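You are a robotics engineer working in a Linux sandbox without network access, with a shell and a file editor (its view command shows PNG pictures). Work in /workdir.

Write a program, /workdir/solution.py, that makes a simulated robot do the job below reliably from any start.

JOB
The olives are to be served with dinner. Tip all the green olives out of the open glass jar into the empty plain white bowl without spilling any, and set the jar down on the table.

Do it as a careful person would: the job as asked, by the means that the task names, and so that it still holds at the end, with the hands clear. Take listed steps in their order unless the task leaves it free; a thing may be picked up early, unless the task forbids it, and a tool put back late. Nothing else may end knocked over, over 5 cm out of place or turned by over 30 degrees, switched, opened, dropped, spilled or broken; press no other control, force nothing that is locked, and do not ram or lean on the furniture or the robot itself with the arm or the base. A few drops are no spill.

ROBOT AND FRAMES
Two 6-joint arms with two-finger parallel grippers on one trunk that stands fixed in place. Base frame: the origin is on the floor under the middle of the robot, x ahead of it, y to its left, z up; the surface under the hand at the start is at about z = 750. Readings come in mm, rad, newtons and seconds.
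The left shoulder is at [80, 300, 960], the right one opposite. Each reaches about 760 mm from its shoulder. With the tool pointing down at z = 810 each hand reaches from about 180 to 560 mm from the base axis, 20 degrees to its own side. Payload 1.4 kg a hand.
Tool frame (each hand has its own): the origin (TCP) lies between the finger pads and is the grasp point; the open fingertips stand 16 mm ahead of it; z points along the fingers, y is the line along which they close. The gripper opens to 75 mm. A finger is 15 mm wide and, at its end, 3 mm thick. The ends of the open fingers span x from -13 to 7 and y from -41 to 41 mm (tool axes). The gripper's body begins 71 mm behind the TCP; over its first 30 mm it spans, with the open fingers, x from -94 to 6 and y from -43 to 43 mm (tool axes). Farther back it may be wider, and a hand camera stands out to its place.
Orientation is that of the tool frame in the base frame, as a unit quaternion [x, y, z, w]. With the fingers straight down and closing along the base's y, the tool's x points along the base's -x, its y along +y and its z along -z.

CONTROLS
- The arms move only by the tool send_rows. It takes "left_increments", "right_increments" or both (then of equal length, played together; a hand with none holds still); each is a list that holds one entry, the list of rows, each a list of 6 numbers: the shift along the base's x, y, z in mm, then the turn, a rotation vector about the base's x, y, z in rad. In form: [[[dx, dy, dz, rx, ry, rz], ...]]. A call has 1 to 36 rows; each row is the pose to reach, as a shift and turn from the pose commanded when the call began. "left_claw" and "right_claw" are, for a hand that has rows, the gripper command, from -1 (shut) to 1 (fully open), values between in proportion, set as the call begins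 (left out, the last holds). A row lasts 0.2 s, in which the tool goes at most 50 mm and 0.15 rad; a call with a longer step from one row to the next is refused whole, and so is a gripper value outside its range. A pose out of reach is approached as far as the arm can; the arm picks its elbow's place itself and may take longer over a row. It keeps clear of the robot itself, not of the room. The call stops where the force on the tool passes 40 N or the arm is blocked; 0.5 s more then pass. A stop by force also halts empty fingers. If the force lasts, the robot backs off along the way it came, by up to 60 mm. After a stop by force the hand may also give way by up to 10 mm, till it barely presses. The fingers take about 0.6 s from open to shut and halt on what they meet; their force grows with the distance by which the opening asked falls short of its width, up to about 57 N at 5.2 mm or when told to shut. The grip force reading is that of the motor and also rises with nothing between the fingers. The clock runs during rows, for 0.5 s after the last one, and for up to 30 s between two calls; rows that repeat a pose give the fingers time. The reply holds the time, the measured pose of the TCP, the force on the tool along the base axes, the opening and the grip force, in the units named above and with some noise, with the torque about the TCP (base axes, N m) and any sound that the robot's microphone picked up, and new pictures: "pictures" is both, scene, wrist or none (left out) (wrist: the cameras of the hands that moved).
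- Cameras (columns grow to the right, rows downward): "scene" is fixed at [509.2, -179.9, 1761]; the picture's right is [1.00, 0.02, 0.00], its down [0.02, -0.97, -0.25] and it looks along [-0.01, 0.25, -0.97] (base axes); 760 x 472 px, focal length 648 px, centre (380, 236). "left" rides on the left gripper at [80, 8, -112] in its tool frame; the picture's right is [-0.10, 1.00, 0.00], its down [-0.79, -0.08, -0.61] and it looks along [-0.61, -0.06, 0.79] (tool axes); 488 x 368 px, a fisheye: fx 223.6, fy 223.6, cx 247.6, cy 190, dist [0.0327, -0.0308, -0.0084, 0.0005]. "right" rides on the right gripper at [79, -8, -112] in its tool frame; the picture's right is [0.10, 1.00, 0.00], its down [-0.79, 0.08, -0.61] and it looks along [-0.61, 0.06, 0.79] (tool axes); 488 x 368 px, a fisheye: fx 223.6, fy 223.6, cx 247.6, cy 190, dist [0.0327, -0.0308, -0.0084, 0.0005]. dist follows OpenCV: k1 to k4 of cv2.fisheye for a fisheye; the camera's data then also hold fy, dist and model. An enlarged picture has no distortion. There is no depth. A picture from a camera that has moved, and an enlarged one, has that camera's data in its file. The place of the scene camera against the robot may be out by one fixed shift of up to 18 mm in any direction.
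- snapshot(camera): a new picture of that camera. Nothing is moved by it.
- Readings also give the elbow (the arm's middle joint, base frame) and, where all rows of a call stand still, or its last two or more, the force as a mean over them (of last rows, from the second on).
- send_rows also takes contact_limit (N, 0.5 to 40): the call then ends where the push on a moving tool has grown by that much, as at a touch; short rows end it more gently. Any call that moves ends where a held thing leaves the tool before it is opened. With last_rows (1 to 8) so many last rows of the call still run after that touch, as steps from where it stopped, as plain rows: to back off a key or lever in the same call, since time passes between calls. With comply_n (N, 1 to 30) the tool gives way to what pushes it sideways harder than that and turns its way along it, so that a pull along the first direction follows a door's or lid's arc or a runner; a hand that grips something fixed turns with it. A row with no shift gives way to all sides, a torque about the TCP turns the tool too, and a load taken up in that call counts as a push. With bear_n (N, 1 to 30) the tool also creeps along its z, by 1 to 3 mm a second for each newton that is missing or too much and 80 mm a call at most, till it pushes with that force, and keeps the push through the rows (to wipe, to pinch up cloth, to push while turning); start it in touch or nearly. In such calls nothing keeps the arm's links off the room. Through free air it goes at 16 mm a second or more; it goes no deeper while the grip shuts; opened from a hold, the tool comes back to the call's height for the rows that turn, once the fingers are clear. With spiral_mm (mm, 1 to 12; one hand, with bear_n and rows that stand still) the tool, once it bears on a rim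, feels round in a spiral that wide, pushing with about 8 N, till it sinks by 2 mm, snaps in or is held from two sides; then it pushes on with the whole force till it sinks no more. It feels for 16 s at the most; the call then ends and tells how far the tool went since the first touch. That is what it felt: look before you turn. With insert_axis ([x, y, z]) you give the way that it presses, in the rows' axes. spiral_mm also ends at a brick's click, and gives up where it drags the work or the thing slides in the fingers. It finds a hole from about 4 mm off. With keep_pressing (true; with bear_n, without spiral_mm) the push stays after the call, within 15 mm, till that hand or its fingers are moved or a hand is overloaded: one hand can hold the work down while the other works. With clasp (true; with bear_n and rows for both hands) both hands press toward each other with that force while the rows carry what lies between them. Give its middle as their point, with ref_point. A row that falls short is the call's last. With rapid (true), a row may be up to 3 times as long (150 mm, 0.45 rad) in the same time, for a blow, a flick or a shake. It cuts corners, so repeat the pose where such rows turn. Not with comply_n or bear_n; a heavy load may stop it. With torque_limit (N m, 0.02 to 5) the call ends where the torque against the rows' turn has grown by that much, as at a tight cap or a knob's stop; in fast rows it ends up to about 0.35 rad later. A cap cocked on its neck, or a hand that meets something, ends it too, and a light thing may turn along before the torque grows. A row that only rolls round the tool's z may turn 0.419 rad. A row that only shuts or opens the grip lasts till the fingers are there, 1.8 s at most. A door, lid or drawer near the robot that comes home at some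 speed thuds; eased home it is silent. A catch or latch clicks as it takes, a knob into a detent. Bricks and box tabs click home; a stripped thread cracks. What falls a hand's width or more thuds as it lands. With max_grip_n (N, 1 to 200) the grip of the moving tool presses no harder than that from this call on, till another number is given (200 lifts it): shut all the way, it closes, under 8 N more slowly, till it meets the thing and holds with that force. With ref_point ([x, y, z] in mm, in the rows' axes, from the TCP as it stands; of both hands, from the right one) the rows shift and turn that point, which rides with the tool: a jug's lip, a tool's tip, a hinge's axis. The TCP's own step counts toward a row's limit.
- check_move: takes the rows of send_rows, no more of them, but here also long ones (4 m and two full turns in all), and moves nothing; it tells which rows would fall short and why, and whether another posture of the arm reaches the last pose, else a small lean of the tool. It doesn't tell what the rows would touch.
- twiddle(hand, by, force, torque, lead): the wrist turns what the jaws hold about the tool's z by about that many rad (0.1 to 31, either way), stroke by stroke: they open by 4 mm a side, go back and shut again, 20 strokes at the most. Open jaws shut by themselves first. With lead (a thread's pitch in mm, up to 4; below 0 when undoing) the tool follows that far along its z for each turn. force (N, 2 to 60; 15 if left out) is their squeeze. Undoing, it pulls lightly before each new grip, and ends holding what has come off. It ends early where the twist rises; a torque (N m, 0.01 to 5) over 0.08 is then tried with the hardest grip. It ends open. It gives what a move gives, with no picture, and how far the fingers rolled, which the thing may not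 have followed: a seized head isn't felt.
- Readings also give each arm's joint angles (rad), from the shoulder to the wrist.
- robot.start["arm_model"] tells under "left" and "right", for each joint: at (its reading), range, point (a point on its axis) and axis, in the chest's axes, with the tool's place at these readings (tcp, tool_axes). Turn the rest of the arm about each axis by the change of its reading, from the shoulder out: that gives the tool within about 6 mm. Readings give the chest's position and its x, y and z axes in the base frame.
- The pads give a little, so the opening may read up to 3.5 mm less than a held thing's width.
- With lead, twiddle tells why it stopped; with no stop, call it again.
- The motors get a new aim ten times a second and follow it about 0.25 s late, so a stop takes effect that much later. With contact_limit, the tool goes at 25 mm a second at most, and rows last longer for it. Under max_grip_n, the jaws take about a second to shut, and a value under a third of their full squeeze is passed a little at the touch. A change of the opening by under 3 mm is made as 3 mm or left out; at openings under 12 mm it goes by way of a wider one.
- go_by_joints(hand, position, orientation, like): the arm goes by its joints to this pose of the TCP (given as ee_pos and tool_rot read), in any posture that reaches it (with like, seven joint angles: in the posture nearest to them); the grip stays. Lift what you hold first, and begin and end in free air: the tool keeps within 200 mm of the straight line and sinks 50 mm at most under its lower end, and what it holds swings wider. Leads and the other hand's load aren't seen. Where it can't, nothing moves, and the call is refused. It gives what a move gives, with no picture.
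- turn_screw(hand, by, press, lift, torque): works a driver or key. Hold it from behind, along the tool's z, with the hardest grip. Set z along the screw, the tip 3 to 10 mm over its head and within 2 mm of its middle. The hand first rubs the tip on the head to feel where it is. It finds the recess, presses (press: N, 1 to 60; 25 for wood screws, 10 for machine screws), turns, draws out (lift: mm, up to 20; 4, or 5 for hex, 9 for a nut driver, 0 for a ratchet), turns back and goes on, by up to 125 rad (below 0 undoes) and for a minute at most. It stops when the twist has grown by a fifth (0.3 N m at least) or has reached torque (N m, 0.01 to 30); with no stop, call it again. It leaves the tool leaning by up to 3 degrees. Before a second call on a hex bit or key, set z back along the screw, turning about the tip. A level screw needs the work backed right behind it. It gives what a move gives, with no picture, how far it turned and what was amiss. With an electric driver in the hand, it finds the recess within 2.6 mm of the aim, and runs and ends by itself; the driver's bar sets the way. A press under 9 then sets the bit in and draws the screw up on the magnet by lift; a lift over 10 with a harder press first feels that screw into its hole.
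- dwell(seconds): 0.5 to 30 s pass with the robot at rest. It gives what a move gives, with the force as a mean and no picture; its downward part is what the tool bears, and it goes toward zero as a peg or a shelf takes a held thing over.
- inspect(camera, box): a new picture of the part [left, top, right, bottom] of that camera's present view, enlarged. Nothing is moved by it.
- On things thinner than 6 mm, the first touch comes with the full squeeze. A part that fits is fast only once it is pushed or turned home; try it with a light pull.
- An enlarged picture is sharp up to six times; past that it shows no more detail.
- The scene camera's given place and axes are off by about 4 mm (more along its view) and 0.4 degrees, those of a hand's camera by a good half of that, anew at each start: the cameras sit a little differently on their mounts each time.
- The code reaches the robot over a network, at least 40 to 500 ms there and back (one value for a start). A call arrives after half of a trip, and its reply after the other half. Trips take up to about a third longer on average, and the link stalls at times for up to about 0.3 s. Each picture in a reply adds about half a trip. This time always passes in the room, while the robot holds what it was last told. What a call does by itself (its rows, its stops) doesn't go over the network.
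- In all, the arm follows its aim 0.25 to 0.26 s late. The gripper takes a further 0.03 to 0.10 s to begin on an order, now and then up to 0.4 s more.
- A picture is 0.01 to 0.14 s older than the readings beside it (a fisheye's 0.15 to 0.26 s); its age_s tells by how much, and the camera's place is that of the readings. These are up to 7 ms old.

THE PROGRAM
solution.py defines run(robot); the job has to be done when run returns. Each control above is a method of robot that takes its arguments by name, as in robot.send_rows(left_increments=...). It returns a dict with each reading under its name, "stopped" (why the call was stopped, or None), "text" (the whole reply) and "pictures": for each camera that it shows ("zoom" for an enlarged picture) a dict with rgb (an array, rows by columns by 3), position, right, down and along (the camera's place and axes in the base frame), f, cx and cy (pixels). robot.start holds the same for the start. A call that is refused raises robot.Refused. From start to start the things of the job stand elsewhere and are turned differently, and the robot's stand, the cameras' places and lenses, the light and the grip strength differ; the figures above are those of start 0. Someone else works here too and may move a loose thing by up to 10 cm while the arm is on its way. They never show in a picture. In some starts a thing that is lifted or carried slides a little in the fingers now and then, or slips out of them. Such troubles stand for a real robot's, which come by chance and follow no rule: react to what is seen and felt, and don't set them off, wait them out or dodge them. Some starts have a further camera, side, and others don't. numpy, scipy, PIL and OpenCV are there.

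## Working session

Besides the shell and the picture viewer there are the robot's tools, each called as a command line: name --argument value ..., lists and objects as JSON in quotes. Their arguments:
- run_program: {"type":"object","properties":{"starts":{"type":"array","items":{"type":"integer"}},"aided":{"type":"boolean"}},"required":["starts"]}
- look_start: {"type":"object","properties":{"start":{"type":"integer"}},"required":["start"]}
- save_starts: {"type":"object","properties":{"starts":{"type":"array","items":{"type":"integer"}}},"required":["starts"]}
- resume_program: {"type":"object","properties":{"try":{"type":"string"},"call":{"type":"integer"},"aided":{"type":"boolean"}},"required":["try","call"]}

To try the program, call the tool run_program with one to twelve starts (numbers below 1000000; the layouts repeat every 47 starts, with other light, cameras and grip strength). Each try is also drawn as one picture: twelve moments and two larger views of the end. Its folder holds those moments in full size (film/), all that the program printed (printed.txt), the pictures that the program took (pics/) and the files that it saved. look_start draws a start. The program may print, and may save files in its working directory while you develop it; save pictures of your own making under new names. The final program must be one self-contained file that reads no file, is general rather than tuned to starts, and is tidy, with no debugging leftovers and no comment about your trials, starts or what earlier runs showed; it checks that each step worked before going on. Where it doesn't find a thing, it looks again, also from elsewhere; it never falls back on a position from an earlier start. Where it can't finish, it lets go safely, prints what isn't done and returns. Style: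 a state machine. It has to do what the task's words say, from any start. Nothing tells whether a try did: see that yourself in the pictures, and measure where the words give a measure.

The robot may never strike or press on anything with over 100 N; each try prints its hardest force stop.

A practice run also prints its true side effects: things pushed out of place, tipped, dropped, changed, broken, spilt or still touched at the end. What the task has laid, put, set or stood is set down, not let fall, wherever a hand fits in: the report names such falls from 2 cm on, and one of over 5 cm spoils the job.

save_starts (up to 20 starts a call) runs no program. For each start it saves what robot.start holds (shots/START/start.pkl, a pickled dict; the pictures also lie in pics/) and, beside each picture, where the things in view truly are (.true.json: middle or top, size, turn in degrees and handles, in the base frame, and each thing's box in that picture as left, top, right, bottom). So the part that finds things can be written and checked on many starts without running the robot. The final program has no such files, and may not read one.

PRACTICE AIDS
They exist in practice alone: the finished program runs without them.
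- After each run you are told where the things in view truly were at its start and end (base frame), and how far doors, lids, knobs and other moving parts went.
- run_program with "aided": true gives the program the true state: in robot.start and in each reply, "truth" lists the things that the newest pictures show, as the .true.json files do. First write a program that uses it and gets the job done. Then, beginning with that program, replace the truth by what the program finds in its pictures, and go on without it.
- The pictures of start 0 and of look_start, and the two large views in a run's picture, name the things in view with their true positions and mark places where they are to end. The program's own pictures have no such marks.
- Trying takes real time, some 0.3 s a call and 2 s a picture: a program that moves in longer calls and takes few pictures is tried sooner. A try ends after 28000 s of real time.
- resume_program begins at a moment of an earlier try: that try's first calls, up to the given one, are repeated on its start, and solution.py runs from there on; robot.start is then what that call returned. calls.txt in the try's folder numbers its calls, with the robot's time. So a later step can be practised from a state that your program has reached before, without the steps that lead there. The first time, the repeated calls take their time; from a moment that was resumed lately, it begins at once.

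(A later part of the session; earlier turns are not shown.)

```bash
cd /workdir; cat src/70_job.py
```

```text
# ---------------------------------------------------------------- the job

class Job:
    """A state machine: each state is a method that returns the next one."""
    MOST_VISITS = 14

    def __init__(self, robot):
        self.robot = robot
        self.hands = [Hand(robot, "left"), Hand(robot, "right")]
        self.hand = self.pourer = self.hands[0]
        self.jar = self.bowl = self.lid = self.spot = None  # places on the table
        self.grip = self.seen = None                        # the grip in use and the jar as that hand saw it
        self.taken = self.held = None                       # the jar in the tool's axes, when gripped and now
        self.rim = self.style = None                        # the bowl as the pouring hand sees it
        self.mouth_taken = None                             # how the gripped jar's mouth looked before the lift
        self.marks = {}                                     # where each fixed camera last saw the bowl
        self.aloft, self.seatings = False, 0
        self.begun = self.poured = self.served = self.standing = False

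    def run(self):
        state, visits = self.prepare, Counter()
        while state:
            visits[state] += 1
            if visits[state] > self.MOST_VISITS:
                print(f"Giving up: too many attempts to {state.__name__}.")
                state = self.give_up
            try:
                state = state()
            except (Halted, self.robot.Refused) as trouble:
                print(f"Trouble in '{state.__name__}': {trouble}")
                state = self.recover

    # ---- looking

    def layout(self):
        return self.jar, self.bowl, self.lid

    def fixed_views(self):
        for camera in ("scene", "side"):
            if camera in self.robot.start["pictures"]:
                yield View(self.robot.snapshot(camera=camera)["pictures"][camera])

    def all_views(self):
        yield from self.fixed_views()
        for hand in self.hands:
            for inward in (0.4, 0.8):
                hand.move(np.array([-hand.outward * inward, 350, TABLE + 300, 75 * DEGREE, 0, 0]))
                yield hand.look()
            hand.park()

    def glance(self):
        """Notes where the lid is now, and tells whether a fixed camera sees the bowl elsewhere than it did last."""
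        moved = False
        for camera, view in enumerate(reversed(list(self.fixed_views()))):
            colours = view.colours()
            bowl, lid = find_bowl(view, colours, places_near(self.bowl, 140)), find_lid(view, colours)
            if bowl.quality > 0.5:
                moved |= apart(bowl.place, self.marks.get(camera, bowl.place)) > 12
                self.marks[camera] = bowl.place
            if lid.quality > 0.5:
                self.lid = lid.place
        return moved

    def locate(self, guess, reach):
        """The jar's mouth as the working hand sees it, or None."""
        if self.grip is not POURING_GRIP:
            seen = fit_jar(self.hand.look(guess.place - 45 * UP, 70 + reach), guess.place, reach)
            return seen if seen.quality > 0.17 else None
        view, mouth = self.hand.look(guess.place, 45 + 1.5 * reach), guess.place
        if reach > 16:
            mouth = at_height(find_jar(view, view.colours(), places_near(mouth, reach + 10)).place, mouth[2])
        seen = fit_mouth(view, mouth, [guess.axis], min(reach, 16), min(2 * reach, 24))
        return seen if seen.quality > 0.28 else None

    def hold_is_good(self, most_slide=np.inf):
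        """Notes how the jar lies in the fingers now, and tells whether that is about as it was gripped."""
        hand, jar = self.hand, self.hand.in_base(self.mouth_taken)
        view = hand.look(jar.place, 57)
        seen = fit_slide(view, jar)
        if seen.quality < 0.6 * jar.quality:
            seen = fit_mouth(view, jar.place, [jar.axis], 10, 4)
        if seen.quality < 0.22:
            axes = [turn(pivot * hand.pose()[1][:, 1]) @ jar.axis for pivot in np.arange(18, 70, 6) * DEGREE]
            seen = better(fit_mouth(view, jar.place, axes, 10, 4), jar._replace(quality=0.45))
        slide, turned = (jar.place - seen.place) @ jar.axis, angle_between(seen.axis, jar.axis) > 20 * DEGREE
        self.held = self.taken._replace(place=self.taken.place - slide * self.taken.axis)
        if turned:
            self.held = hand.in_tool(seen)
        hand.load_point = self.held.place - JAR_CENTRE * self.held.axis
        return slide < most_slide and not turned

    # ---- states

    def prepare(self):
        for hand in self.hands:
            fingers = fit_fingers(hand.look(hand.pose()[0], 70), *hand.pose())
            if fingers.quality > 0.25:
                hand.camera_error = fingers.place
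            hand.park()
            hand.regain_command()
        return self.survey

    def survey(self):
        jar = Sighting(0.0, None)
        bowl = Sighting(0.55 * self.begun, self.bowl)
        lid = Sighting(0.46 * (self.lid is not None), self.lid)
        places = TABLE_PLACES[apart(TABLE_PLACES, self.bowl) > 100] if self.begun else TABLE_PLACES
        for view in self.all_views():
            colours = view.colours()
            jar = better(jar, find_jar(view, colours, places))
            bowl, lid = better(bowl, find_bowl(view, colours)), better(lid, find_lid(view, colours))
            if min(jar.quality, bowl.quality, lid.quality) > 0.45:
                break
        self.park(*self.hands)
        if jar.quality < 0.27 or bowl.quality < 0.4:
            print("The jar or the bowl is not in sight; looking again.")
            return self.survey
        self.jar, self.bowl, self.lid = jar.place, bowl.place, lid.place if lid.quality > 0.35 else None
        self.glance()
        return self.plan

    def plan(self):
        def trouble(hand):
            style = choose_style(hand.arm, self.bowl)
            return style.penalty + (0 if ready(hand) else 3 + 0.01 * free_spot(hand.arm, *self.layout())[1])

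        def ready(hand):
            return (can_grip(hand.arm, POURING_GRIP, self.jar, 5)
                    and room_for_hand(hand.arm, POURING_GRIP, self.jar, self.bowl) > 15)

        self.pourer = min(self.hands, key=trouble)
        if trouble(self.pourer) > OUT_OF_REACH + 15:
            print("The bowl is out of reach.")
            return self.give_up
        if ready(self.pourer):
            self.hand, self.grip = self.pourer, POURING_GRIP
            return self.approach if self.poured else self.sight_bowl
        for hand in sorted(self.hands, key=lambda hand: apart(self.jar, hand.arm.base)):
            for grip in FETCHING_GRIPS:
                if can_grip(hand.arm, grip, self.jar, -20 if grip is FETCHING_GRIPS[-1] else 8) \
                        and room_for_hand(hand.arm, grip, self.jar, self.bowl) > 0:
                    self.hand, self.grip = hand, grip
                    return self.approach
        print("The jar is out of reach.")
        return self.give_up

    def sight_bowl(self):
        """The arm's readings are off by its posture, so the empty hand sights the bowl from the pouring posture."""
        hand, arm = self.hand, self.hand.arm
        self.park(self.other_hand())
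        self.style = choose_style(arm, self.bowl)
        rim = self.bowl + BOWL_HEIGHT * UP
        wrist = DEGREE * np.array([self.style.nods[0], self.style.swing, self.style.nods[0] - 104])
        hand.fingers(-1)
        for ahead, height in ((75, 160), (50, 185)):
            lookout = arm.within(arm.placing([-20, 0, ahead], rim + height * UP, wrist))
            hand.move(hand.aloft(hand.posture()), hand.aloft(lookout), lookout)
            seen = fit_bowl(hand.look(rim, 105), rim)
            if seen.quality > 0.47:
                break
        place, heading = hand.pose()[0], hand.posture()[HEADING]
        hand.fingers(1)
        if seen.quality <= 0.47:
            print("The bowl is not where it was; looking again.")
            return self.withdraw
        self.rim = Sighting(seen.quality, place + turn_between(seen.axis, UP) @ (seen.place - place) + UNREAD_SAG * UP,
                            seen.axis @ turn_about(2, heading))
        return self.approach

    def approach(self):
        hand, arm, grip = self.hand, self.hand.arm, self.grip
        self.park(self.other_hand())
        guess = Sighting(0.0, self.jar + (JAR_HEIGHT + 6) * UP)
        ahead = unit(UP - grip.jar.axis[2] * grip.jar.axis)
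        hover = arm.within(arm.placing(grip.jar.place + 80 * ahead - 55 * grip.jar.axis, guess.place, grip.wrist))
        hand.move(hand.aloft(hand.posture()), hand.aloft(hover), hover)
        self.seen = self.locate(guess, 40)
        if self.seen and self.poured:
            self.standing = True
            return self.verify
        if not self.seen or self.glance():
            print(f"The {'bowl' if self.seen else 'jar'} is not where it was; looking again.")
            return self.withdraw
        foot = at_height(self.seen.place, TABLE)
        if can_grip(arm, grip, foot, -3) and room_for_hand(arm, grip, foot, self.bowl) > 0:
            return self.descend
        self.jar = foot
        return self.plan

    def descend(self):
        hand, grip = self.hand, self.grip
        for above, tolerance, reach in ((32, 4, 14), (9, 3, 8)):
            hand.settle(raised(holding(hand.arm, grip, grip.jar, self.seen), above), tolerance)
            self.seen = self.locate(self.seen, reach)
            if not self.seen:
                raise Halted("the jar is no longer under the fingers")
        hand.settle(holding(hand.arm, grip, grip.jar, self.seen), 3)
        self.seatings = 0
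        return self.grasp

    def grasp(self):
        hand, grip = self.hand, self.grip
        for tries_left in range(6, -1, -1):
            self.seen = self.locate(self.seen, 8)
            if not self.seen:
                raise Halted("the jar is no longer between the fingers")
            miss = hand.in_tool(self.seen).place - grip.jar.place
            if np.all(np.abs(miss) < grip.tolerance) or not tries_left:
                break
            if np.abs(miss).max() > 5:
                hand.settle(holding(hand.arm, grip, grip.jar, self.seen), 3)
            else:
                hand.nudge(hand.pose()[1] @ miss)
        if np.any(np.abs(miss) > 2 * grip.tolerance):
            raise Halted("the fingers do not get round the neck")
        hand.fingers(-1)
        if not hand.holds():
            raise Halted("the fingers closed on nothing")
        self.taken = self.held = hand.in_tool(self.seen)._replace(place=grip.jar.place + miss * [1, 0, 1])
        hand.load_point = self.held.place - JAR_CENTRE * self.held.axis
        self.spot = at_height(self.seen.place, TABLE)
        if grip is not POURING_GRIP:
            return self.fetch
        return self.seat if hand.gap() > SEATED_GAP + 0.2 * self.seatings else self.lift

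    def seat(self):
        """The neck is not quite round and pivots if held across its wider parts. Rocking the hand turns it home."""
        hand = self.hand
        here, pads = hand.posture(), self.held._replace(place=self.held.place - 6 * self.held.axis)
        rock = [hand.arm.placing(pads.place, hand.in_base(pads).place, here[NOD:] + [0, angle, 0])
                for angle in DEGREE * np.array([12, 24, 24, 12, 0])]
        for _ in range(6):
            hand.move(*rock, spin=0.08)
            if hand.gap() < SEATED_GAP - 0.1:
                break
        hand.fingers(1)
        self.seatings += 1
        return self.grasp

    def fetch(self):
        hand = self.hand
        spot, _ = free_spot(self.pourer.arm, *self.layout())
        places, height = way_along_table(self.jar, spot, self.bowl, self.lid)
        # The hand and the fixed cameras disagree a little about where things are.
        places = places + np.clip(self.spot - self.jar, -25, 25)
        way = [hand.arm.within(raised(self.standing_at(place), height)) for place in places]
        hand.move(hand.arm.within(raised(hand.posture(), height)), *way, speed=20, load=JAR_WEIGHT)
        self.spot = places[-1]
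        return self.set_down

    def lift(self):
        hand = self.hand
        jar = hand.in_base(self.held)
        self.mouth_taken = hand.in_tool(fit_mouth(hand.look(jar.place, 57), jar.place, [jar.axis], 6, 4))
        hand.move(raised(hand.posture(), 18), speed=10, load=JAR_WEIGHT)
        if self.glance():
            print("The bowl has been moved; sighting it anew.")
            return self.set_down
        if not self.hold_is_good(most_slide=2.5):
            print("The jar has slid in the fingers; taking it anew.")
            return self.set_down
        return self.pour

    def pour(self):
        """The neck is short and the hold weakest while the jar is level, so that part is gone through briskly."""
        hand = self.hand
        self.begun = self.aloft = True
        tipping = [self.tilted(tilt) for tilt in np.linspace(POUR_START, EMPTY_TILT, 4)]
        hand.move(*sweep_between(hand.arm, self.held, self.rim, hand.posture(), tipping[0]), *tipping,
                  speed=80, spin=[spin for *_, spin in SWEEP] + [0.16, 0.037, 0.037, 0.037])
        return self.shake_out

    def shake_out(self):
        hand = self.hand
        hand.move(self.tilted(POUR_END), spin=0.04)
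        tilt = angle_between(wrist_pose(hand.posture()[NOD:])[1] @ self.held.axis, self.rim.axis)
        shaking = [self.tilted(EMPTY_TILT), self.tilted(POUR_END)] * 3
        hand.move(*shaking, self.tilted(EMPTY_TILT), self.tilted(RESTING_TILT), spin=0.1)
        self.poured = self.hold_is_good() and tilt > EMPTY_TILT
        if not self.poured:
            print("The jar did not tip far enough; taking it anew.")
        return self.bring_back

    def bring_back(self):
        hand = self.hand
        self.glance()
        if self.lid is not None and apart(self.lid, self.spot) < LID_RADIUS + JAR_RADIUS + 5:
            self.spot, _ = free_spot(hand.arm, *self.layout())
        tilted, upright = self.tilted(POUR_START), raised(self.standing_at(self.spot), 22)
        hand.move(tilted, *sweep_between(hand.arm, self.held, self.rim, upright, tilted)[::-1], upright,
                  speed=80, spin=0.36)
        self.aloft = False
        return self.set_down

    def set_down(self):
        hand = self.hand
        if self.grip is POURING_GRIP:
            self.hold_is_good()
        hand.move(raised(self.standing_at(self.spot), 12), raised(self.standing_at(self.spot), -6), speed=5, spin=0.04)
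        for _ in range(4):
            before = hand.posture()
            hand.move(before, load=0.0)
            if before[HEIGHT] - hand.posture()[HEIGHT] < 1.5:
                break
        return self.let_go

    def let_go(self):
        hand = self.hand
        jar = self.seen._replace(place=at_height(hand.in_base(self.held).place, self.seen.place[2]))
        hand.fingers(1)
        hand.move(hand.arm.within(raised(hand.posture(), 45)), speed=8)
        self.standing = self.poured and self.locate(jar, 14) is not None
        return self.verify if self.standing else self.withdraw

    def withdraw(self):
        self.park(*self.hands)
        return self.survey

    def verify(self):
        self.park(*self.hands)
        self.served = any(find_heap(view, view.colours(), places_near(self.bowl, 40)).quality > 0.3
                          for view in self.all_views())
        return self.finish

    def recover(self):
        hand = self.hand
        if hand.load:
            if not self.aloft:
                self.spot = at_height(hand.in_base(self.held).place, TABLE)
            return self.bring_back if self.aloft else self.set_down
        if hand.holds():
            hand.fingers(1)
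        hand.move(hand.aloft(hand.posture()), speed=12)
        hand.fingers(1)
        for hand in self.hands:
            hand.park()
            hand.regain_command()
        self.aloft = False
        return self.survey

    def give_up(self):
        for step in (self.bring_back, self.set_down, self.set_down):
            try:
                if self.hand.load and (self.aloft or step != self.bring_back):
                    step()
            except (Halted, self.robot.Refused) as trouble:
                print(f"Trouble while putting the jar back: {trouble}")
        return self.finish

    def finish(self):
        for hand in self.hands:
            try:
                if hand.gap() < 70:
                    hand.fingers(1)
                hand.load = 0.0
                hand.park()
            except (Halted, self.robot.Refused) as trouble:
                print(f"The {hand.side} hand is not parked: {trouble}")
        if not (self.poured and self.served):
            print("Not done: the olives are not all known to be in the bowl.")
        elif not self.standing:
            print("Not done: the jar is not seen standing on the table.")
        else:
            print("Done: the olives are in the bowl and the jar stands on the table.")

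    # ---- hands and postures

    def other_hand(self):
        return self.hands[self.hand is self.hands[0]]

    @staticmethod
    def park(*hands):
        for hand in hands:
            hand.park()

    def standing_at(self, spot):
        jar = self.seen._replace(place=at_height(spot, self.seen.place[2]))
        return holding(self.hand.arm, self.grip, self.held, jar)

    def tilted(self, tilt):
        return self.hand.arm.within(pouring(self.hand.arm, self.held, self.rim, self.style, tilt))


def run(robot):
    Job(robot).run()
```

```bash
cd /workdir; cat dev/logw.py dev/x11.py dev/lg.sh dev/ov.py dev/ed.py; ls runs/047_start1 runs/047_start1/pics | head -120
```

```text
# ======== development logging
import time as _time, pickle as _pickle
np.set_printoptions(suppress=True, precision=1, linewidth=200)
_LOG = open("log.txt", "w")
_T = {}
_FITS = []
def _log(*a): print(*a, file=_LOG, flush=True)
def _truth():
    j, b = _T.get("jar of green olives"), _T.get("cereal bowl")
    return (f"J{j['centre']} tilt {j['tilt']} low {j['foot_top_z'][0]}" if j else "") + (f" B{b['centre']}" if b else "")
class _Spy:
    def __init__(s, r): s.r = r; s.n = 0
    def __getattr__(s, name):
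        f = getattr(s.r, name)
        if name not in ("send_rows", "snapshot", "inspect", "go_by_joints", "dwell"): return f
        def g(**k):
            r = f(**k); s.n += 1
            for t in r.get("truth") or []:
                o = _T.get(t["name"])
                if o and t["name"] in ("cereal bowl", "lid", "jar of green olives") and apart(o["centre"], t["centre"]) > 12 and not (t["name"][0] == "j" and any(h.gap() < 70 for h in _JOB.hands)):
                    _log("   MOVED", t["name"], o["centre"], t["centre"], "in", name, s.n, r.get("clock"))
                _T[t["name"]] = t
            if name == "send_rows": _T["rows"] = max(len(v[0]) for a, v in k.items() if a.endswith("increments"))
            if name == "send_rows" and ("thud" in r["text"] or "sound" in r["text"].lower()): _log("   TEXT", [l for l in r["text"].splitlines() if "thud" in l or "sound" in l.lower()])
            if r.get("sound"): _log("   SOUND", r["sound"])
            return r
        return g
def _wrap_state(name):
    f = getattr(Job, name)
    def g(self):
        _log(f"== {name} #{self.robot.n} {self.hand.side}", "jar", self.jar, "bowl", self.bowl, "lid", self.lid, self.style if name == "pour" else "", self.grip.wrist / DEGREE if name == "approach" else "")
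        return f(self)
    g.__name__ = name
    setattr(Job, name, g)
for _n in "prepare survey plan approach descend grasp seat fetch lift carry aim pour shake_out bring_back set_down sight_bowl let_go withdraw verify recover give_up finish".split():
    if hasattr(Job, _n): _wrap_state(_n)
def _wrap_fit(name):
    f = globals()[name]
    def g(view, *a, **k):
        t = _time.process_time(); r = f(view, *a, **k)
        extra = ""
        if name in ("fit_mouth", "fit_jar"):
            h = _JOB.hand.in_tool(r)
            extra = f"off {h.place - _JOB.grip.jar.place} lean {np.cross(_JOB.grip.jar.axis, h.axis) / DEGREE} from guess {r.place - a[0]}"
        if name == "fit_slide":
            extra = f"SLIDE {(a[0].place - r.place) @ r.axis:.1f}"
        elif name.startswith("fit_"):
            _FITS.append((name, _JOB.robot.n, view.place.tolist(), [np.asarray(x).tolist() for x in a], float(r.quality), r.place.tolist(), r.axis.tolist(), [x.tolist() for x in _JOB.hand.pose()]))
            open("fits.txt", "w").write(repr(_FITS))
        _log(f"   #{_JOB.robot.n} {name} q {r.quality:.2f}", r.place, r.axis[:2] / DEGREE, extra, f"{_time.process_time() - t:.1f}s", _truth())
        return r
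    globals()[name] = g
for _n in "fit_slide fit_mouth fit_jar fit_bowl fit_fingers find_jar find_bowl find_lid find_heap".split(): _wrap_fit(_n)
_move = Hand.move
def _m(self, *postures, **k):
    try: _move(self, *postures, **k)
    finally:
        p, R = self.pose()
        if _JOB.aloft and _T.get("cereal bowl") and _JOB.rim:
            up = turn_about(2, self.posture()[0]) @ _JOB.rim.axis; Q = turn_between(up, UP) @ R
            mine = p + Q @ (_JOB.held.place - 67 * _JOB.held.axis) - (_JOB.rim.place - 34 * UP)
            true = np.array(_T["jar of green olives"]["centre"]) - _T["cereal bowl"]["centre"]
            _log("   AIM true-mine (out, left, up)", (true - mine) @ turn_about(2, self.posture()[0]), "tilt mine %.0f true %.0f" % (angle_between(Q @ _JOB.held.axis, UP) / DEGREE, _T["jar of green olives"]["tilt"]),
                 "rim-true", (_JOB.rim.place - 34 * UP - _T["cereal bowl"]["centre"]) @ turn_about(2, self.posture()[0]))
        _log(f"   #{self.robot.n} move t {self.reply['clock']} n {_T.get('rows')}", p, "err", p - self.arm.pose(postures[-1])[0], "wr", self.posture()[3:] / DEGREE,
             f"sag {Rotation.from_matrix(R @ self.arm.frames(self.aim)[1].T).magnitude():.3f} W {self.load:.1f} gap {self.gap()}", _truth())
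Hand.move = _m
_fingers = Hand.fingers
def _f(self, claw):
    _fingers(self, claw); _log(f"   #{self.robot.n} fingers", claw, self.gap(), self.reply[self.side + "_gripper_force"], self.pose()[0], _truth())
Hand.fingers = _f
def run(robot):
    global _JOB
    for t in robot.start.get("truth") or []: _T[t["name"]] = t
    _JOB = Job(_Spy(robot)); _JOB.run()
    for n in ("jar of green olives", "cereal bowl"): _log(_T.get(n))
    _log(list(_T))


# ======== development logging
import time as _time, pickle as _pickle
np.set_printoptions(suppress=True, precision=1, linewidth=200)
_LOG = open("log.txt", "w")
_T = {}
_FITS = []
def _log(*a): print(*a, file=_LOG, flush=True)
def _truth():
    j, b = _T.get("jar of green olives"), _T.get("cereal bowl")
    return (f"J{j['centre']} tilt {j['tilt']} low {j['foot_top_z'][0]}" if j else "") + (f" B{b['centre']}" if b else "")
class _Spy:
    def __init__(s, r): s.r = r; s.n = 0
    def __getattr__(s, name):
        f = getattr(s.r, name)
        if name not in ("send_rows", "snapshot", "inspect", "go_by_joints", "dwell"): return f
        def g(**k):
            r = f(**k); s.n += 1
            for t in r.get("truth") or []:
                o = _T.get(t["name"])
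                if o and t["name"] in ("cereal bowl", "lid", "jar of green olives") and apart(o["centre"], t["centre"]) > 12 and not (t["name"][0] == "j" and any(h.gap() < 70 for h in _JOB.hands)):
                    _log("   MOVED", t["name"], o["centre"], t["centre"], "in", name, s.n, r.get("clock"))
                _T[t["name"]] = t
            if name == "send_rows": _T["rows"] = max(len(v[0]) for a, v in k.items() if a.endswith("increments"))
            if name == "send_rows" and ("thud" in r["text"] or "sound" in r["text"].lower()): _log("   TEXT", [l for l in r["text"].splitlines() if "thud" in l or "sound" in l.lower()])
            if r.get("sound"): _log("   SOUND", r["sound"])
            return r
        return g
def _wrap_state(name):
    f = getattr(Job, name)
    def g(self):
        _log(f"== {name} #{self.robot.n} {self.hand.side}", "jar", self.jar, "bowl", self.bowl, "lid", self.lid, self.style if name == "pour" else "", self.grip.wrist / DEGREE if name == "approach" else "")
        return f(self)
    g.__name__ = name
    setattr(Job, name, g)
for _n in "prepare survey plan approach descend grasp seat fetch lift carry aim pour shake_out bring_back set_down sight_bowl let_go withdraw verify recover give_up finish".split():
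    if hasattr(Job, _n): _wrap_state(_n)
def _wrap_fit(name):
    f = globals()[name]
    def g(view, *a, **k):
        t = _time.process_time(); r = f(view, *a, **k)
        extra = ""
        if name in ("fit_mouth", "fit_jar"):
            h = _JOB.hand.in_tool(r)
            extra = f"off {h.place - _JOB.grip.jar.place} lean {np.cross(_JOB.grip.jar.axis, h.axis) / DEGREE} from guess {r.place - a[0]}"
        if name == "fit_slide":
            extra = f"SLIDE {(a[0].place - r.place) @ r.axis:.1f}"
        elif name.startswith("fit_"):
            _FITS.append((name, _JOB.robot.n, view.place.tolist(), [np.asarray(x).tolist() for x in a], float(r.quality), r.place.tolist(), r.axis.tolist(), [x.tolist() for x in _JOB.hand.pose()]))
            open("fits.txt", "w").write(repr(_FITS))
        _log(f"   #{_JOB.robot.n} {name} q {r.quality:.2f}", r.place, r.axis[:2] / DEGREE, extra, f"{_time.process_time() - t:.1f}s", _truth())
        return r
    globals()[name] = g
for _n in "fit_slide fit_mouth fit_jar fit_bowl fit_fingers find_jar find_bowl find_lid find_heap".split(): _wrap_fit(_n)
_move = Hand.move
def _m(self, *postures, **k):
    try: _move(self, *postures, **k)
    finally:
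        p, R = self.pose()
        if _JOB.aloft and _T.get("cereal bowl") and _JOB.rim:
            up = turn_about(2, self.posture()[0]) @ _JOB.rim.axis; Q = turn_between(up, UP) @ R
            mine = p + Q @ (_JOB.held.place - 67 * _JOB.held.axis) - (_JOB.rim.place - 34 * UP)
            true = np.array(_T["jar of green olives"]["centre"]) - _T["cereal bowl"]["centre"]
            _log("   AIM true-mine (out, left, up)", (true - mine) @ turn_about(2, self.posture()[0]), "tilt mine %.0f true %.0f" % (angle_between(Q @ _JOB.held.axis, UP) / DEGREE, _T["jar of green olives"]["tilt"]),
                 "rim-true", (_JOB.rim.place - 34 * UP - _T["cereal bowl"]["centre"]) @ turn_about(2, self.posture()[0]))
        _log(f"   #{self.robot.n} move t {self.reply['clock']} n {_T.get('rows')}", p, "err", p - self.arm.pose(postures[-1])[0], "wr", self.posture()[3:] / DEGREE,
             f"sag {Rotation.from_matrix(R @ self.arm.frames(self.aim)[1].T).magnitude():.3f} W {self.load:.1f} gap {self.gap()}", _truth())
Hand.move = _m
_fingers = Hand.fingers
def _f(self, claw):
    _fingers(self, claw); _log(f"   #{self.robot.n} fingers", claw, self.gap(), self.reply[self.side + "_gripper_force"], self.pose()[0], _truth())
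Hand.fingers = _f
def run(robot):
    global _JOB
    for t in robot.start.get("truth") or []: _T[t["name"]] = t
    _JOB = Job(_Spy(robot)); _JOB.run()
    for n in ("jar of green olives", "cereal bowl"): _log(_T.get(n))
    _log(list(_T))

_rec = Job.recover
def recover(self):
    if _T and _T.get("jar of green olives", {}).get("tilt", 0) > 25 and not self.hand.load: return None
    return _rec(self)
Job.recover = recover
#!/bin/bash
# lg.sh RUN [from-pattern] : compact log
cut -c1-250 /workdir/runs/$1/log.txt | sed 's/\.0,/,/g; s/\.0\]/]/g; s/  */ /g; s/\[ /[/g; s/ \]/]/g; s/ from guess \[[^]]*\]//; s/ \[0\. 0\.\]//; s/ [0-9.]*s J/ J/; s/ low [0-9.]*//; s/ 750\.\]/]/g' | if [ -z "$B" ]; then sed 's/ B\[.*//'; else cat; fi | sed -n "/${2:-.}/,\$p"
import sys; sys.path.insert(0,'/workdir/dev')
from sol import *
from common import pic,dots,sheet
import glob
run=sys.argv[1];names=sys.argv[2].split(',');sel=[int(x) for x in sys.argv[3:]]
F=eval(open(f'/workdir/runs/{run}/fits.txt').read())
P=[(f[:-5],pic(f[:-5])) for f in sorted(glob.glob(f'/workdir/runs/{run}/pics/*.json')) if 'true' not in f]
ims=[]
for name,n,eye,a,q,pl,ax,pose in F:
    if name not in names or (sel and n not in sel): continue
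    R=np.array(pose[1])
    f,c=min(P,key=lambda p:np.linalg.norm(p[1]['position']-np.array(pose[0])-R@np.array([80,8 if 1 else -8,-112])))
    c=[p for p in P if np.linalg.norm(p[1]['position']-eye)<6]
    f,c=min(c,key=lambda p:abs(np.linalg.norm(p[1]['position']-np.array(pose[0]))-np.linalg.norm(P[0][1]['position']-np.array(F[0][7][0]))))
    v=View(c);v.place=np.array(eye);s=2 if v.model=='fisheye' else 1
    im=cv2.resize(c['rgb'],None,fx=s,fy=s,interpolation=cv2.INTER_CUBIC)
    dots(im,v.project(np.array(pl)+(BOWL_RADIUS if name=='fit_bowl' else MOUTH_RADIUS)*spokes(48,np.array(ax)))+0.25,s)
    cv2.putText(im,f'{f[-9:]} #{n} {name} {q:.2f}',(4,16),0,0.6,(255,0,255),1);ims.append(im)
sheet(ims,2 if len(ims)<=4 else 3,'/workdir/view/a.png',800 if len(ims)<=4 else 600)
def sub(f,a,b):
    f='/workdir/'+f;s=open(f).read(); assert s.count(a)==1,(f,a[:50],s.count(a)); open(f,'w').write(s.replace(a,b))
def block(f,start,end,new):
    f='/workdir/'+f;s=open(f).read(); i=s.index(start); j=s.index(end,i+1); open(f,'w').write(s[:i]+new+s[j:])
runs/047_start1:
calls.txt
film
film.png
fits.txt
log.txt
pics
printed.txt
solution.py

runs/047_start1/pics:
000_left.json
000_left.png
000_right.json
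000_right.png
000_scene.json
000_scene.png
000_side.json
000_side.png
001_zoom.json
001_zoom.png
004_zoom.json
004_zoom.png
008_scene.json
008_scene.png
009_scene.json
009_scene.png
010_side.json
010_side.png
013_zoom.json
013_zoom.png
014_scene.json
014_scene.png
015_side.json
015_side.png
017_zoom.json
017_zoom.png
020_zoom.json
020_zoom.png
022_zoom.json
022_zoom.png
026_zoom.json
026_zoom.png
030_zoom.json
030_zoom.png
032_zoom.json
032_zoom.png
045_scene.json
045_scene.png
046_scene.json
046_scene.png
047_side.json
047_side.png
051_zoom.json
051_zoom.png
055_zoom.json
055_zoom.png
056_scene.json
056_scene.png
057_side.json
057_side.png
059_zoom.json
059_zoom.png
062_zoom.json
062_zoom.png
064_zoom.json
064_zoom.png
066_zoom.json
066_zoom.png
069_zoom.json
069_zoom.png
077_zoom.json
077_zoom.png
079_zoom.json
079_zoom.png
082_zoom.json
082_zoom.png
092_zoom.json
092_zoom.png
095_zoom.json
095_zoom.png
097_zoom.json
097_zoom.png
099_scene.json
099_scene.png
100_side.json
100_side.png
101_zoom.json
101_zoom.png
102_right.json
102_right.png
104_right.json
104_right.png
106_right.json
106_right.png
109_right.json
109_right.png
113_zoom.json
113_zoom.png
114_right.json
114_right.png
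116_right.json
116_right.png
118_right.json
118_right.png
120_right.json
120_right.png
123_right.json
123_right.png
124_zoom.json
124_zoom.png
130_zoom.json
130_zoom.png
133_scene.json
133_scene.png
134_scene.json
134_scene.png
135_side.json
135_side.png
138_zoom.json
```

```bash
cd /workdir; cat runs/047_start1/printed.txt | cut -c1-200 | tail -30; echo; grep -n "==\|fit_\|find" runs/047_start1/log.txt | cut -c1-220 | tail -70
```

```text
lift true-read [-13.   7.   4.] tilt 4 1 F [2.6, 7.2, -8.4] [ 50.  69. -37.  53. -73. -98.] z 894.7 None
swept true-read [-10.   5.  42.] tilt 98 95 F [9.2, 5.1, -8.3] [ 32.  87. -52. -33. -58. -81.] z 874.6 None
held true-read [-25.  -5.   9.] tilt 98 95 F [9.7, 5.5, -7.3] [ 32.  87. -53. -33. -58. -82.] z 879.7 None
tipped true-read [-27.  -6.  22.] tilt 146 146 F [10.6, 7.8, -7.8] [ 31.  83. -45. -51. -58. -46.] z 888.0 None
rest true-read [-22. -14.  21.] tilt 112 112 F [-6.3, -3.9, -0.5] [ 32.  86. -51. -38. -58. -71.] z 874.9 None
back true-read [ -7.  -4. -27.] tilt 5 9 F [-4.5, -11.9, -2.6] [  50.   63.  -36.   56.  -73. -101.] z 939.9 None
dwelt true-read [-3.  1.  5.] tilt 4 8 F [-4.2, -11.0, -3.1] [  50.   63.  -36.   56.  -73. -100.] z 942.8 None
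held true-read [-3.  0.  5.] tilt 4 9 F [-3.0, -11.3, -2.5] [  50.   63.  -36.   57.  -73. -100.] z 942.6 None
lower true-read [-3. -0.  4.] tilt 4 8 F [1.5, 4.9, -3.9] [  50.   65.  -36.   54.  -73. -100.] z 925.3 None
The jar is not where it was; looking again.
The jar is not where it was; looking again.
The jar is not where it was; looking again.
The jar is not where it was; looking again.
The jar is not where it was; looking again.
The jar is not where it was; looking again.
The jar is not where it was; looking again.
Done: the olives are in the bowl and the jar stands on the table.

184:   #131 find_jar q 0.62 [530. -34. 750.] [0. 0.]  0.0s J[531.0, -21.0, 816.0] tilt 0 low 750.0 B[673.0, -111.0, 784.0]
185:   #131 fit_mouth q 0.17 [535.1 -27.4 882.2] [1.4 0.7] off [-40.8   0.5  87.9] lean [-0.4 -0.9 -1.4] from guess [ 5.1  6.6 -6.8] 0.6s J[531.0, -21.0, 816.0] tilt 0 low 750.0 B[673.0, -111.0, 784.0]
186:== withdraw #131 right jar [542. -32. 750.] bowl [ 680. -122.  750.] lid [506. 192. 750.]  
188:== survey #133 right jar [542. -32. 750.] bowl [ 680. -122.  750.] lid [506. 192. 750.]  
189:   #134 find_jar q 0.79 [542. -32. 750.] [0. 0.]  0.1s J[531.0, -21.0, 816.0] tilt 0 low 750.0 B[673.0, -111.0, 784.0]
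190:   #134 find_bowl q 0.26 [868. -42. 750.] [0. 0.]  0.1s J[531.0, -21.0, 816.0] tilt 0 low 750.0 B[673.0, -111.0, 784.0]
191:   #134 find_lid q 0.90 [506. 192. 750.] [0. 0.]  0.0s J[531.0, -21.0, 816.0] tilt 0 low 750.0 B[673.0, -111.0, 784.0]
192:   #136 find_bowl q 0.16 [822. -88. 750.] [0. 0.]  0.0s J[531.0, -21.0, 816.0] tilt 0 low 750.0 B[673.0, -111.0, 784.0]
193:   #136 find_lid q 0.79 [506. 196. 750.] [0. 0.]  0.0s J[531.0, -21.0, 816.0] tilt 0 low 750.0 B[673.0, -111.0, 784.0]
194:   #136 find_bowl q 0.20 [ 624. -224.  750.] [0. 0.]  0.0s J[531.0, -21.0, 816.0] tilt 0 low 750.0 B[673.0, -111.0, 784.0]
195:   #136 find_lid q 0.90 [506. 192. 750.] [0. 0.]  0.0s J[531.0, -21.0, 816.0] tilt 0 low 750.0 B[673.0, -111.0, 784.0]
196:== plan #136 right jar [542. -32. 750.] bowl [ 680. -122.  750.] lid [506. 192. 750.]  
197:== approach #136 right jar [542. -32. 750.] bowl [ 680. -122.  750.] lid [506. 192. 750.]  [ 84. -75. -96.]
199:   #139 find_jar q 0.61 [532. -34. 750.] [0. 0.]  0.0s J[531.0, -21.0, 816.0] tilt 0 low 750.0 B[673.0, -111.0, 784.0]
200:   #139 fit_mouth q 0.20 [541.7 -30.8 880.4] [ 0.7 -1.9] off [-41.6   0.4  93.3] lean [ 0.3 -1.4  1. ] from guess [ 9.7  3.2 -8.6] 0.5s J[531.0, -21.0, 816.0] tilt 0 low 750.0 B[673.0, -111.0, 784.0]
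201:== withdraw #139 right jar [542. -32. 750.] bowl [ 680. -122.  750.] lid [506. 192. 750.]  
203:== survey #141 right jar [542. -32. 750.] bowl [ 680. -122.  750.] lid [506. 192. 750.]  
204:   #142 find_jar q 0.79 [542. -34. 750.] [0. 0.]  0.1s J[531.0, -21.0, 816.0] tilt 0 low 750.0 B[673.0, -111.0, 784.0]
205:   #142 find_bowl q 0.27 [868. -42. 750.] [0. 0.]  0.1s J[531.0, -21.0, 816.0] tilt 0 low 750.0 B[673.0, -111.0, 784.0]
206:   #142 find_lid q 0.90 [506. 192. 750.] [0. 0.]  0.0s J[531.0, -21.0, 816.0] tilt 0 low 750.0 B[673.0, -111.0, 784.0]
207:   #144 find_bowl q 0.15 [822. -88. 750.] [0. 0.]  0.0s J[531.0, -21.0, 816.0] tilt 0 low 750.0 B[673.0, -111.0, 784.0]
208:   #144 find_lid q 0.80 [506. 196. 750.] [0. 0.]  0.0s J[531.0, -21.0, 816.0] tilt 0 low 750.0 B[673.0, -111.0, 784.0]
209:   #144 find_bowl q 0.18 [ 624. -224.  750.] [0. 0.]  0.0s J[531.0, -21.0, 816.0] tilt 0 low 750.0 B[673.0, -111.0, 784.0]
210:   #144 find_lid q 0.90 [506. 192. 750.] [0. 0.]  0.0s J[531.0, -21.0, 816.0] tilt 0 low 750.0 B[673.0, -111.0, 784.0]
211:== plan #144 right jar [542. -34. 750.] bowl [ 680. -122.  750.] lid [506. 192. 750.]  
212:== approach #144 right jar [542. -34. 750.] bowl [ 680. -122.  750.] lid [506. 192. 750.]  [ 84. -75. -96.]
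214:   #147 find_jar q 0.59 [530. -34. 750.] [0. 0.]  0.0s J[531.0, -21.0, 816.0] tilt 0 low 750.0 B[673.0, -111.0, 784.0]
215:   #147 fit_mouth q 0.16 [534.3 -27.  883.5] [1.8 0.3] off [-38.    0.   84.9] lean [-0.4 -1.2 -1.5] from guess [ 4.3  7.  -5.5] 0.5s J[531.0, -21.0, 816.0] tilt 0 low 750.0 B[673.0, -111.0, 784.0]
216:== withdraw #147 right jar [542. -34. 750.] bowl [ 680. -122.  750.] lid [506. 192. 750.]  
218:== survey #149 right jar [542. -34. 750.] bowl [ 680. -122.  750.] lid [506. 192. 750.]  
219:   #150 find_jar q 0.78 [542. -32. 750.] [0. 0.]  0.1s J[531.0, -21.0, 816.0] tilt 0 low 750.0 B[673.0, -111.0, 784.0]
220:   #150 find_bowl q 0.26 [894. -32. 750.] [0. 0.]  0.1s J[531.0, -21.0, 816.0] tilt 0 low 750.0 B[673.0, -111.0, 784.0]
221:   #150 find_lid q 0.90 [506. 192. 750.] [0. 0.]  0.0s J[531.0, -21.0, 816.0] tilt 0 low 750.0 B[673.0, -111.0, 784.0]
222:   #152 find_bowl q 0.15 [822. -88. 750.] [0. 0.]  0.0s J[531.0, -21.0, 816.0] tilt 0 low 750.0 B[673.0, -111.0, 784.0]
223:   #152 find_lid q 0.80 [506. 196. 750.] [0. 0.]  0.0s J[531.0, -21.0, 816.0] tilt 0 low 750.0 B[673.0, -111.0, 784.0]
224:   #152 find_bowl q 0.19 [ 624. -224.  750.] [0. 0.]  0.0s J[531.0, -21.0, 816.0] tilt 0 low 750.0 B[673.0, -111.0, 784.0]
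225:   #152 find_lid q 0.90 [506. 192. 750.] [0. 0.]  0.0s J[531.0, -21.0, 816.0] tilt 0 low 750.0 B[673.0, -111.0, 784.0]
226:== plan #152 right jar [542. -32. 750.] bowl [ 680. -122.  750.] lid [506. 192. 750.]  
227:== approach #152 right jar [542. -32. 750.] bowl [ 680. -122.  750.] lid [506. 192. 750.]  [ 84. -75. -96.]
229:   #155 find_jar q 0.60 [532. -34. 750.] [0. 0.]  0.0s J[531.0, -21.0, 816.0] tilt 0 low 750.0 B[673.0, -111.0, 784.0]
230:   #155 fit_mouth q 0.19 [540.7 -30.1 881.1] [ 1.3 -2.2] off [-40.8   0.3  93.6] lean [ 0.2 -2.   0.9] from guess [ 8.7  3.9 -7.9] 0.5s J[531.0, -21.0, 816.0] tilt 0 low 750.0 B[673.0, -111.0, 784.0]
231:== withdraw #155 right jar [542. -32. 750.] bowl [ 680. -122.  750.] lid [506. 192. 750.]  
233:== survey #157 right jar [542. -32. 750.] bowl [ 680. -122.  750.] lid [506. 192. 750.]  
234:   #158 find_jar q 0.79 [542. -32. 750.] [0. 0.]  0.1s J[531.0, -21.0, 816.0] tilt 0 low 750.0 B[673.0, -111.0, 784.0]
235:   #158 find_bowl q 0.26 [898. -34. 750.] [0. 0.]  0.1s J[531.0, -21.0, 816.0] tilt 0 low 750.0 B[673.0, -111.0, 784.0]
236:   #158 find_lid q 0.90 [506. 192. 750.] [0. 0.]  0.0s J[531.0, -21.0, 816.0] tilt 0 low 750.0 B[673.0, -111.0, 784.0]
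237:   #160 find_bowl q 0.15 [822. -88. 750.] [0. 0.]  0.0s J[531.0, -21.0, 816.0] tilt 0 low 750.0 B[673.0, -111.0, 784.0]
238:   #160 find_lid q 0.80 [506. 196. 750.] [0. 0.]  0.0s J[531.0, -21.0, 816.0] tilt 0 low 750.0 B[673.0, -111.0, 784.0]
239:   #160 find_bowl q 0.18 [ 624. -224.  750.] [0. 0.]  0.0s J[531.0, -21.0, 816.0] tilt 0 low 750.0 B[673.0, -111.0, 784.0]
240:   #160 find_lid q 0.90 [506. 192. 750.] [0. 0.]  0.0s J[531.0, -21.0, 816.0] tilt 0 low 750.0 B[673.0, -111.0, 784.0]
241:== plan #160 right jar [542. -32. 750.] bowl [ 680. -122.  750.] lid [506. 192. 750.]  
242:== approach #160 right jar [542. -32. 750.] bowl [ 680. -122.  750.] lid [506. 192. 750.]  [ 84. -75. -96.]
244:   #163 find_jar q 0.60 [532. -28. 750.] [0. 0.]  0.0s J[531.0, -21.0, 816.0] tilt 0 low 750.0 B[673.0, -111.0, 784.0]
245:   #163 fit_mouth q 0.26 [529.8 -27.6 868.6] [-0.8 -2. ] off [-55.6   3.9  85.9] lean [0.6 0.  2.1] from guess [ -2.2   0.4 -20.4] 0.6s J[531.0, -21.0, 816.0] tilt 0 low 750.0 B[673.0, -111.0, 784.0]
246:== withdraw #163 right jar [542. -32. 750.] bowl [ 680. -122.  750.] lid [506. 192. 750.]  
248:== survey #165 right jar [542. -32. 750.] bowl [ 680. -122.  750.] lid [506. 192. 750.]  
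249:   #166 find_jar q 0.79 [542. -32. 750.] [0. 0.]  0.1s J[531.0, -21.0, 816.0] tilt 0 low 750.0 B[673.0, -111.0, 784.0]
250:   #166 find_bowl q 0.26 [868. -42. 750.] [0. 0.]  0.1s J[531.0, -21.0, 816.0] tilt 0 low 750.0 B[673.0, -111.0, 784.0]
251:   #166 find_lid q 0.90 [506. 192. 750.] [0. 0.]  0.0s J[531.0, -21.0, 816.0] tilt 0 low 750.0 B[673.0, -111.0, 784.0]
252:   #168 find_bowl q 0.15 [822. -88. 750.] [0. 0.]  0.0s J[531.0, -21.0, 816.0] tilt 0 low 750.0 B[673.0, -111.0, 784.0]
253:   #168 find_lid q 0.80 [506. 196. 750.] [0. 0.]  0.0s J[531.0, -21.0, 816.0] tilt 0 low 750.0 B[673.0, -111.0, 784.0]
254:   #168 find_bowl q 0.19 [ 624. -224.  750.] [0. 0.]  0.0s J[531.0, -21.0, 816.0] tilt 0 low 750.0 B[673.0, -111.0, 784.0]
255:   #168 find_lid q 0.90 [506. 192. 750.] [0. 0.]  0.0s J[531.0, -21.0, 816.0] tilt 0 low 750.0 B[673.0, -111.0, 784.0]
256:== plan #168 right jar [542. -32. 750.] bowl [ 680. -122.  750.] lid [506. 192. 750.]  
257:== approach #168 right jar [542. -32. 750.] bowl [ 680. -122.  750.] lid [506. 192. 750.]  [ 84. -75. -96.]
259:   #171 find_jar q 0.59 [530. -32. 750.] [0. 0.]  0.0s J[531.0, -21.0, 816.0] tilt 0 low 750.0 B[673.0, -111.0, 784.0]
260:   #171 fit_mouth q 0.31 [531.3 -29.  867. ] [-1.2 -1.6] off [-52.4   3.   88. ] lean [0.5 0.3 2. ] from guess [  1.3   3.  -22. ] 0.5s J[531.0, -21.0, 816.0] tilt 0 low 750.0 B[673.0, -111.0, 784.0]
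261:== verify #171 right jar [542. -32. 750.] bowl [ 680. -122.  750.] lid [506. 192. 750.]  
263:   #174 find_heap q 1.00 [ 674. -134.  750.] [0. 0.]  0.0s J[531.0, -21.0, 816.0] tilt 0 low 750.0 B[673.0, -111.0, 784.0]
264:== finish #174 right jar [542. -32. 750.] bowl [ 680. -122.  750.] lid [506. 192. 750.]  
```

```bash
cd /workdir; python3 dev/ov.py 047_start1 fit_mouth 125 131 139 171; grep -n "fit_mouth" runs/047_start1/log.txt | cut -c1-130 | tail -12;  grep -n "fit_mouth\|== appr" runs/047_start24/log.txt | cut -c1-130 | head
```

```text
110:   #78 fit_mouth q 0.55 [534.3 -16.2 878. ] [ 4.2 -0.7] off [ 2.1 -1.4  2.7] lean [ 0.2 -1.3  0.8] from guess [ 2.5 -0.2  0.5]
127:   #92 fit_mouth q 0.43 [ 703.  -111.4  871.4] [-36.7 -35.6] off [4.2 2.  4.1] lean [1.6 2.8 5.9] from guess [ 1.  -1.3 -3.9] 
134:   #102 fit_mouth q 0.34 [531.7 -17.6 923.7] [7.3 3.3] off [0.  1.  1.8] lean [-1.1 -1.7 -4.3] from guess [-2.6 -1.1 -1.6] 0.5
140:   #107 fit_mouth q 0.27 [538.2 -26.  876.6] [6.5 1. ] off [-33.7  -1.9  22.3] lean [-0.2 -2.9 -0.9] from guess [ 6.6 -8.5 -1.
155:   #115 fit_mouth q 0.19 [534.5 -27.  883. ] [1.3 0.9] off [-38.8   0.6  87.2] lean [-0.4 -0.6 -1.6] from guess [ 4.5  7.  -6.
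170:   #123 fit_mouth q 0.26 [529.7 -27.4 868.6] [-1.1 -2.2] off [-52.9   3.2  84.4] lean [0.6 0.  2.4] from guess [  1.7   2.6 -2
185:   #131 fit_mouth q 0.17 [535.1 -27.4 882.2] [1.4 0.7] off [-40.8   0.5  87.9] lean [-0.4 -0.9 -1.4] from guess [ 5.1  6.6 -6.
200:   #139 fit_mouth q 0.20 [541.7 -30.8 880.4] [ 0.7 -1.9] off [-41.6   0.4  93.3] lean [ 0.3 -1.4  1. ] from guess [ 9.7  3.2 -
215:   #147 fit_mouth q 0.16 [534.3 -27.  883.5] [1.8 0.3] off [-38.    0.   84.9] lean [-0.4 -1.2 -1.5] from guess [ 4.3  7.  -5.
230:   #155 fit_mouth q 0.19 [540.7 -30.1 881.1] [ 1.3 -2.2] off [-40.8   0.3  93.6] lean [ 0.2 -2.   0.9] from guess [ 8.7  3.9 -
245:   #163 fit_mouth q 0.26 [529.8 -27.6 868.6] [-0.8 -2. ] off [-55.6   3.9  85.9] lean [0.6 0.  2.1] from guess [ -2.2   0.4 -2
260:   #171 fit_mouth q 0.31 [531.3 -29.  867. ] [-1.2 -1.6] off [-52.4   3.   88. ] lean [0.5 0.3 2. ] from guess [  1.3   3.  -2
15:== approach #9 left jar [774. 120. 750.] bowl [ 608. -178.  750.] lid [600. 240. 750.]  [10.  0.  0.]
59:== approach #37 right jar [480. -46. 750.] bowl [ 608. -178.  750.] lid [600. 240. 750.]  [ 84. -75. -96.]
62:   #39 fit_mouth q 0.10 [527.8 -73.4 897.9] [0.8 0.7] off [-11.6   2.4 145.2] lean [-0.4 -0.6 -1.7] from guess [  9.8 -17.4   8
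79:== approach #48 right jar [478. -46. 750.] bowl [ 608. -178.  750.] lid [598. 240. 750.]  [ 84. -75. -96.]
82:   #50 fit_mouth q 0.71 [492.1 -42.3 888.3] [1.8 6.1] off [-30.8  -9.2 103.9] lean [-1.8  0.6 -6.7] from guess [-9.9  5.7 -0.7]
89:   #54 fit_mouth q 0.61 [493.6 -38.1 890.1] [ 3.9 10.9] off [-28.9  -8.5   5.1] lean [-1.2  1.2 -4.5] from guess [1.6 4.1 1.8] 
91:   #56 fit_mouth q 0.47 [492.3 -32.8 891.1] [5.9 7.1] off [-9.3 -2.2 -1. ] lean [-0.6 -3.7 -2.4] from guess [-1.3  5.4  1. ] 0.
95:   #59 fit_mouth q 0.59 [495.8 -37.2 886.5] [1.5 1.4] off [-3.4  3.2  6.5] lean [1.2 0.6 4.5] from guess [ 3.5 -4.4 -4.6] 0.4s 
97:   #61 fit_mouth q 0.68 [496.8 -37.6 885.7] [1.8 1.9] off [0.1 0.4 1. ] lean [-0.2  0.2 -0.7] from guess [ 1.  -0.4 -0.8] 0.3s 
105:   #67 fit_mouth q 0.70 [507.8 -38.1 885.6] [3.3 4.1] off [ 2.5 -2.8 12.2] lean [-1.  -0.6 -3.7] from guess [11.  -0.6 -0.1] 0
```

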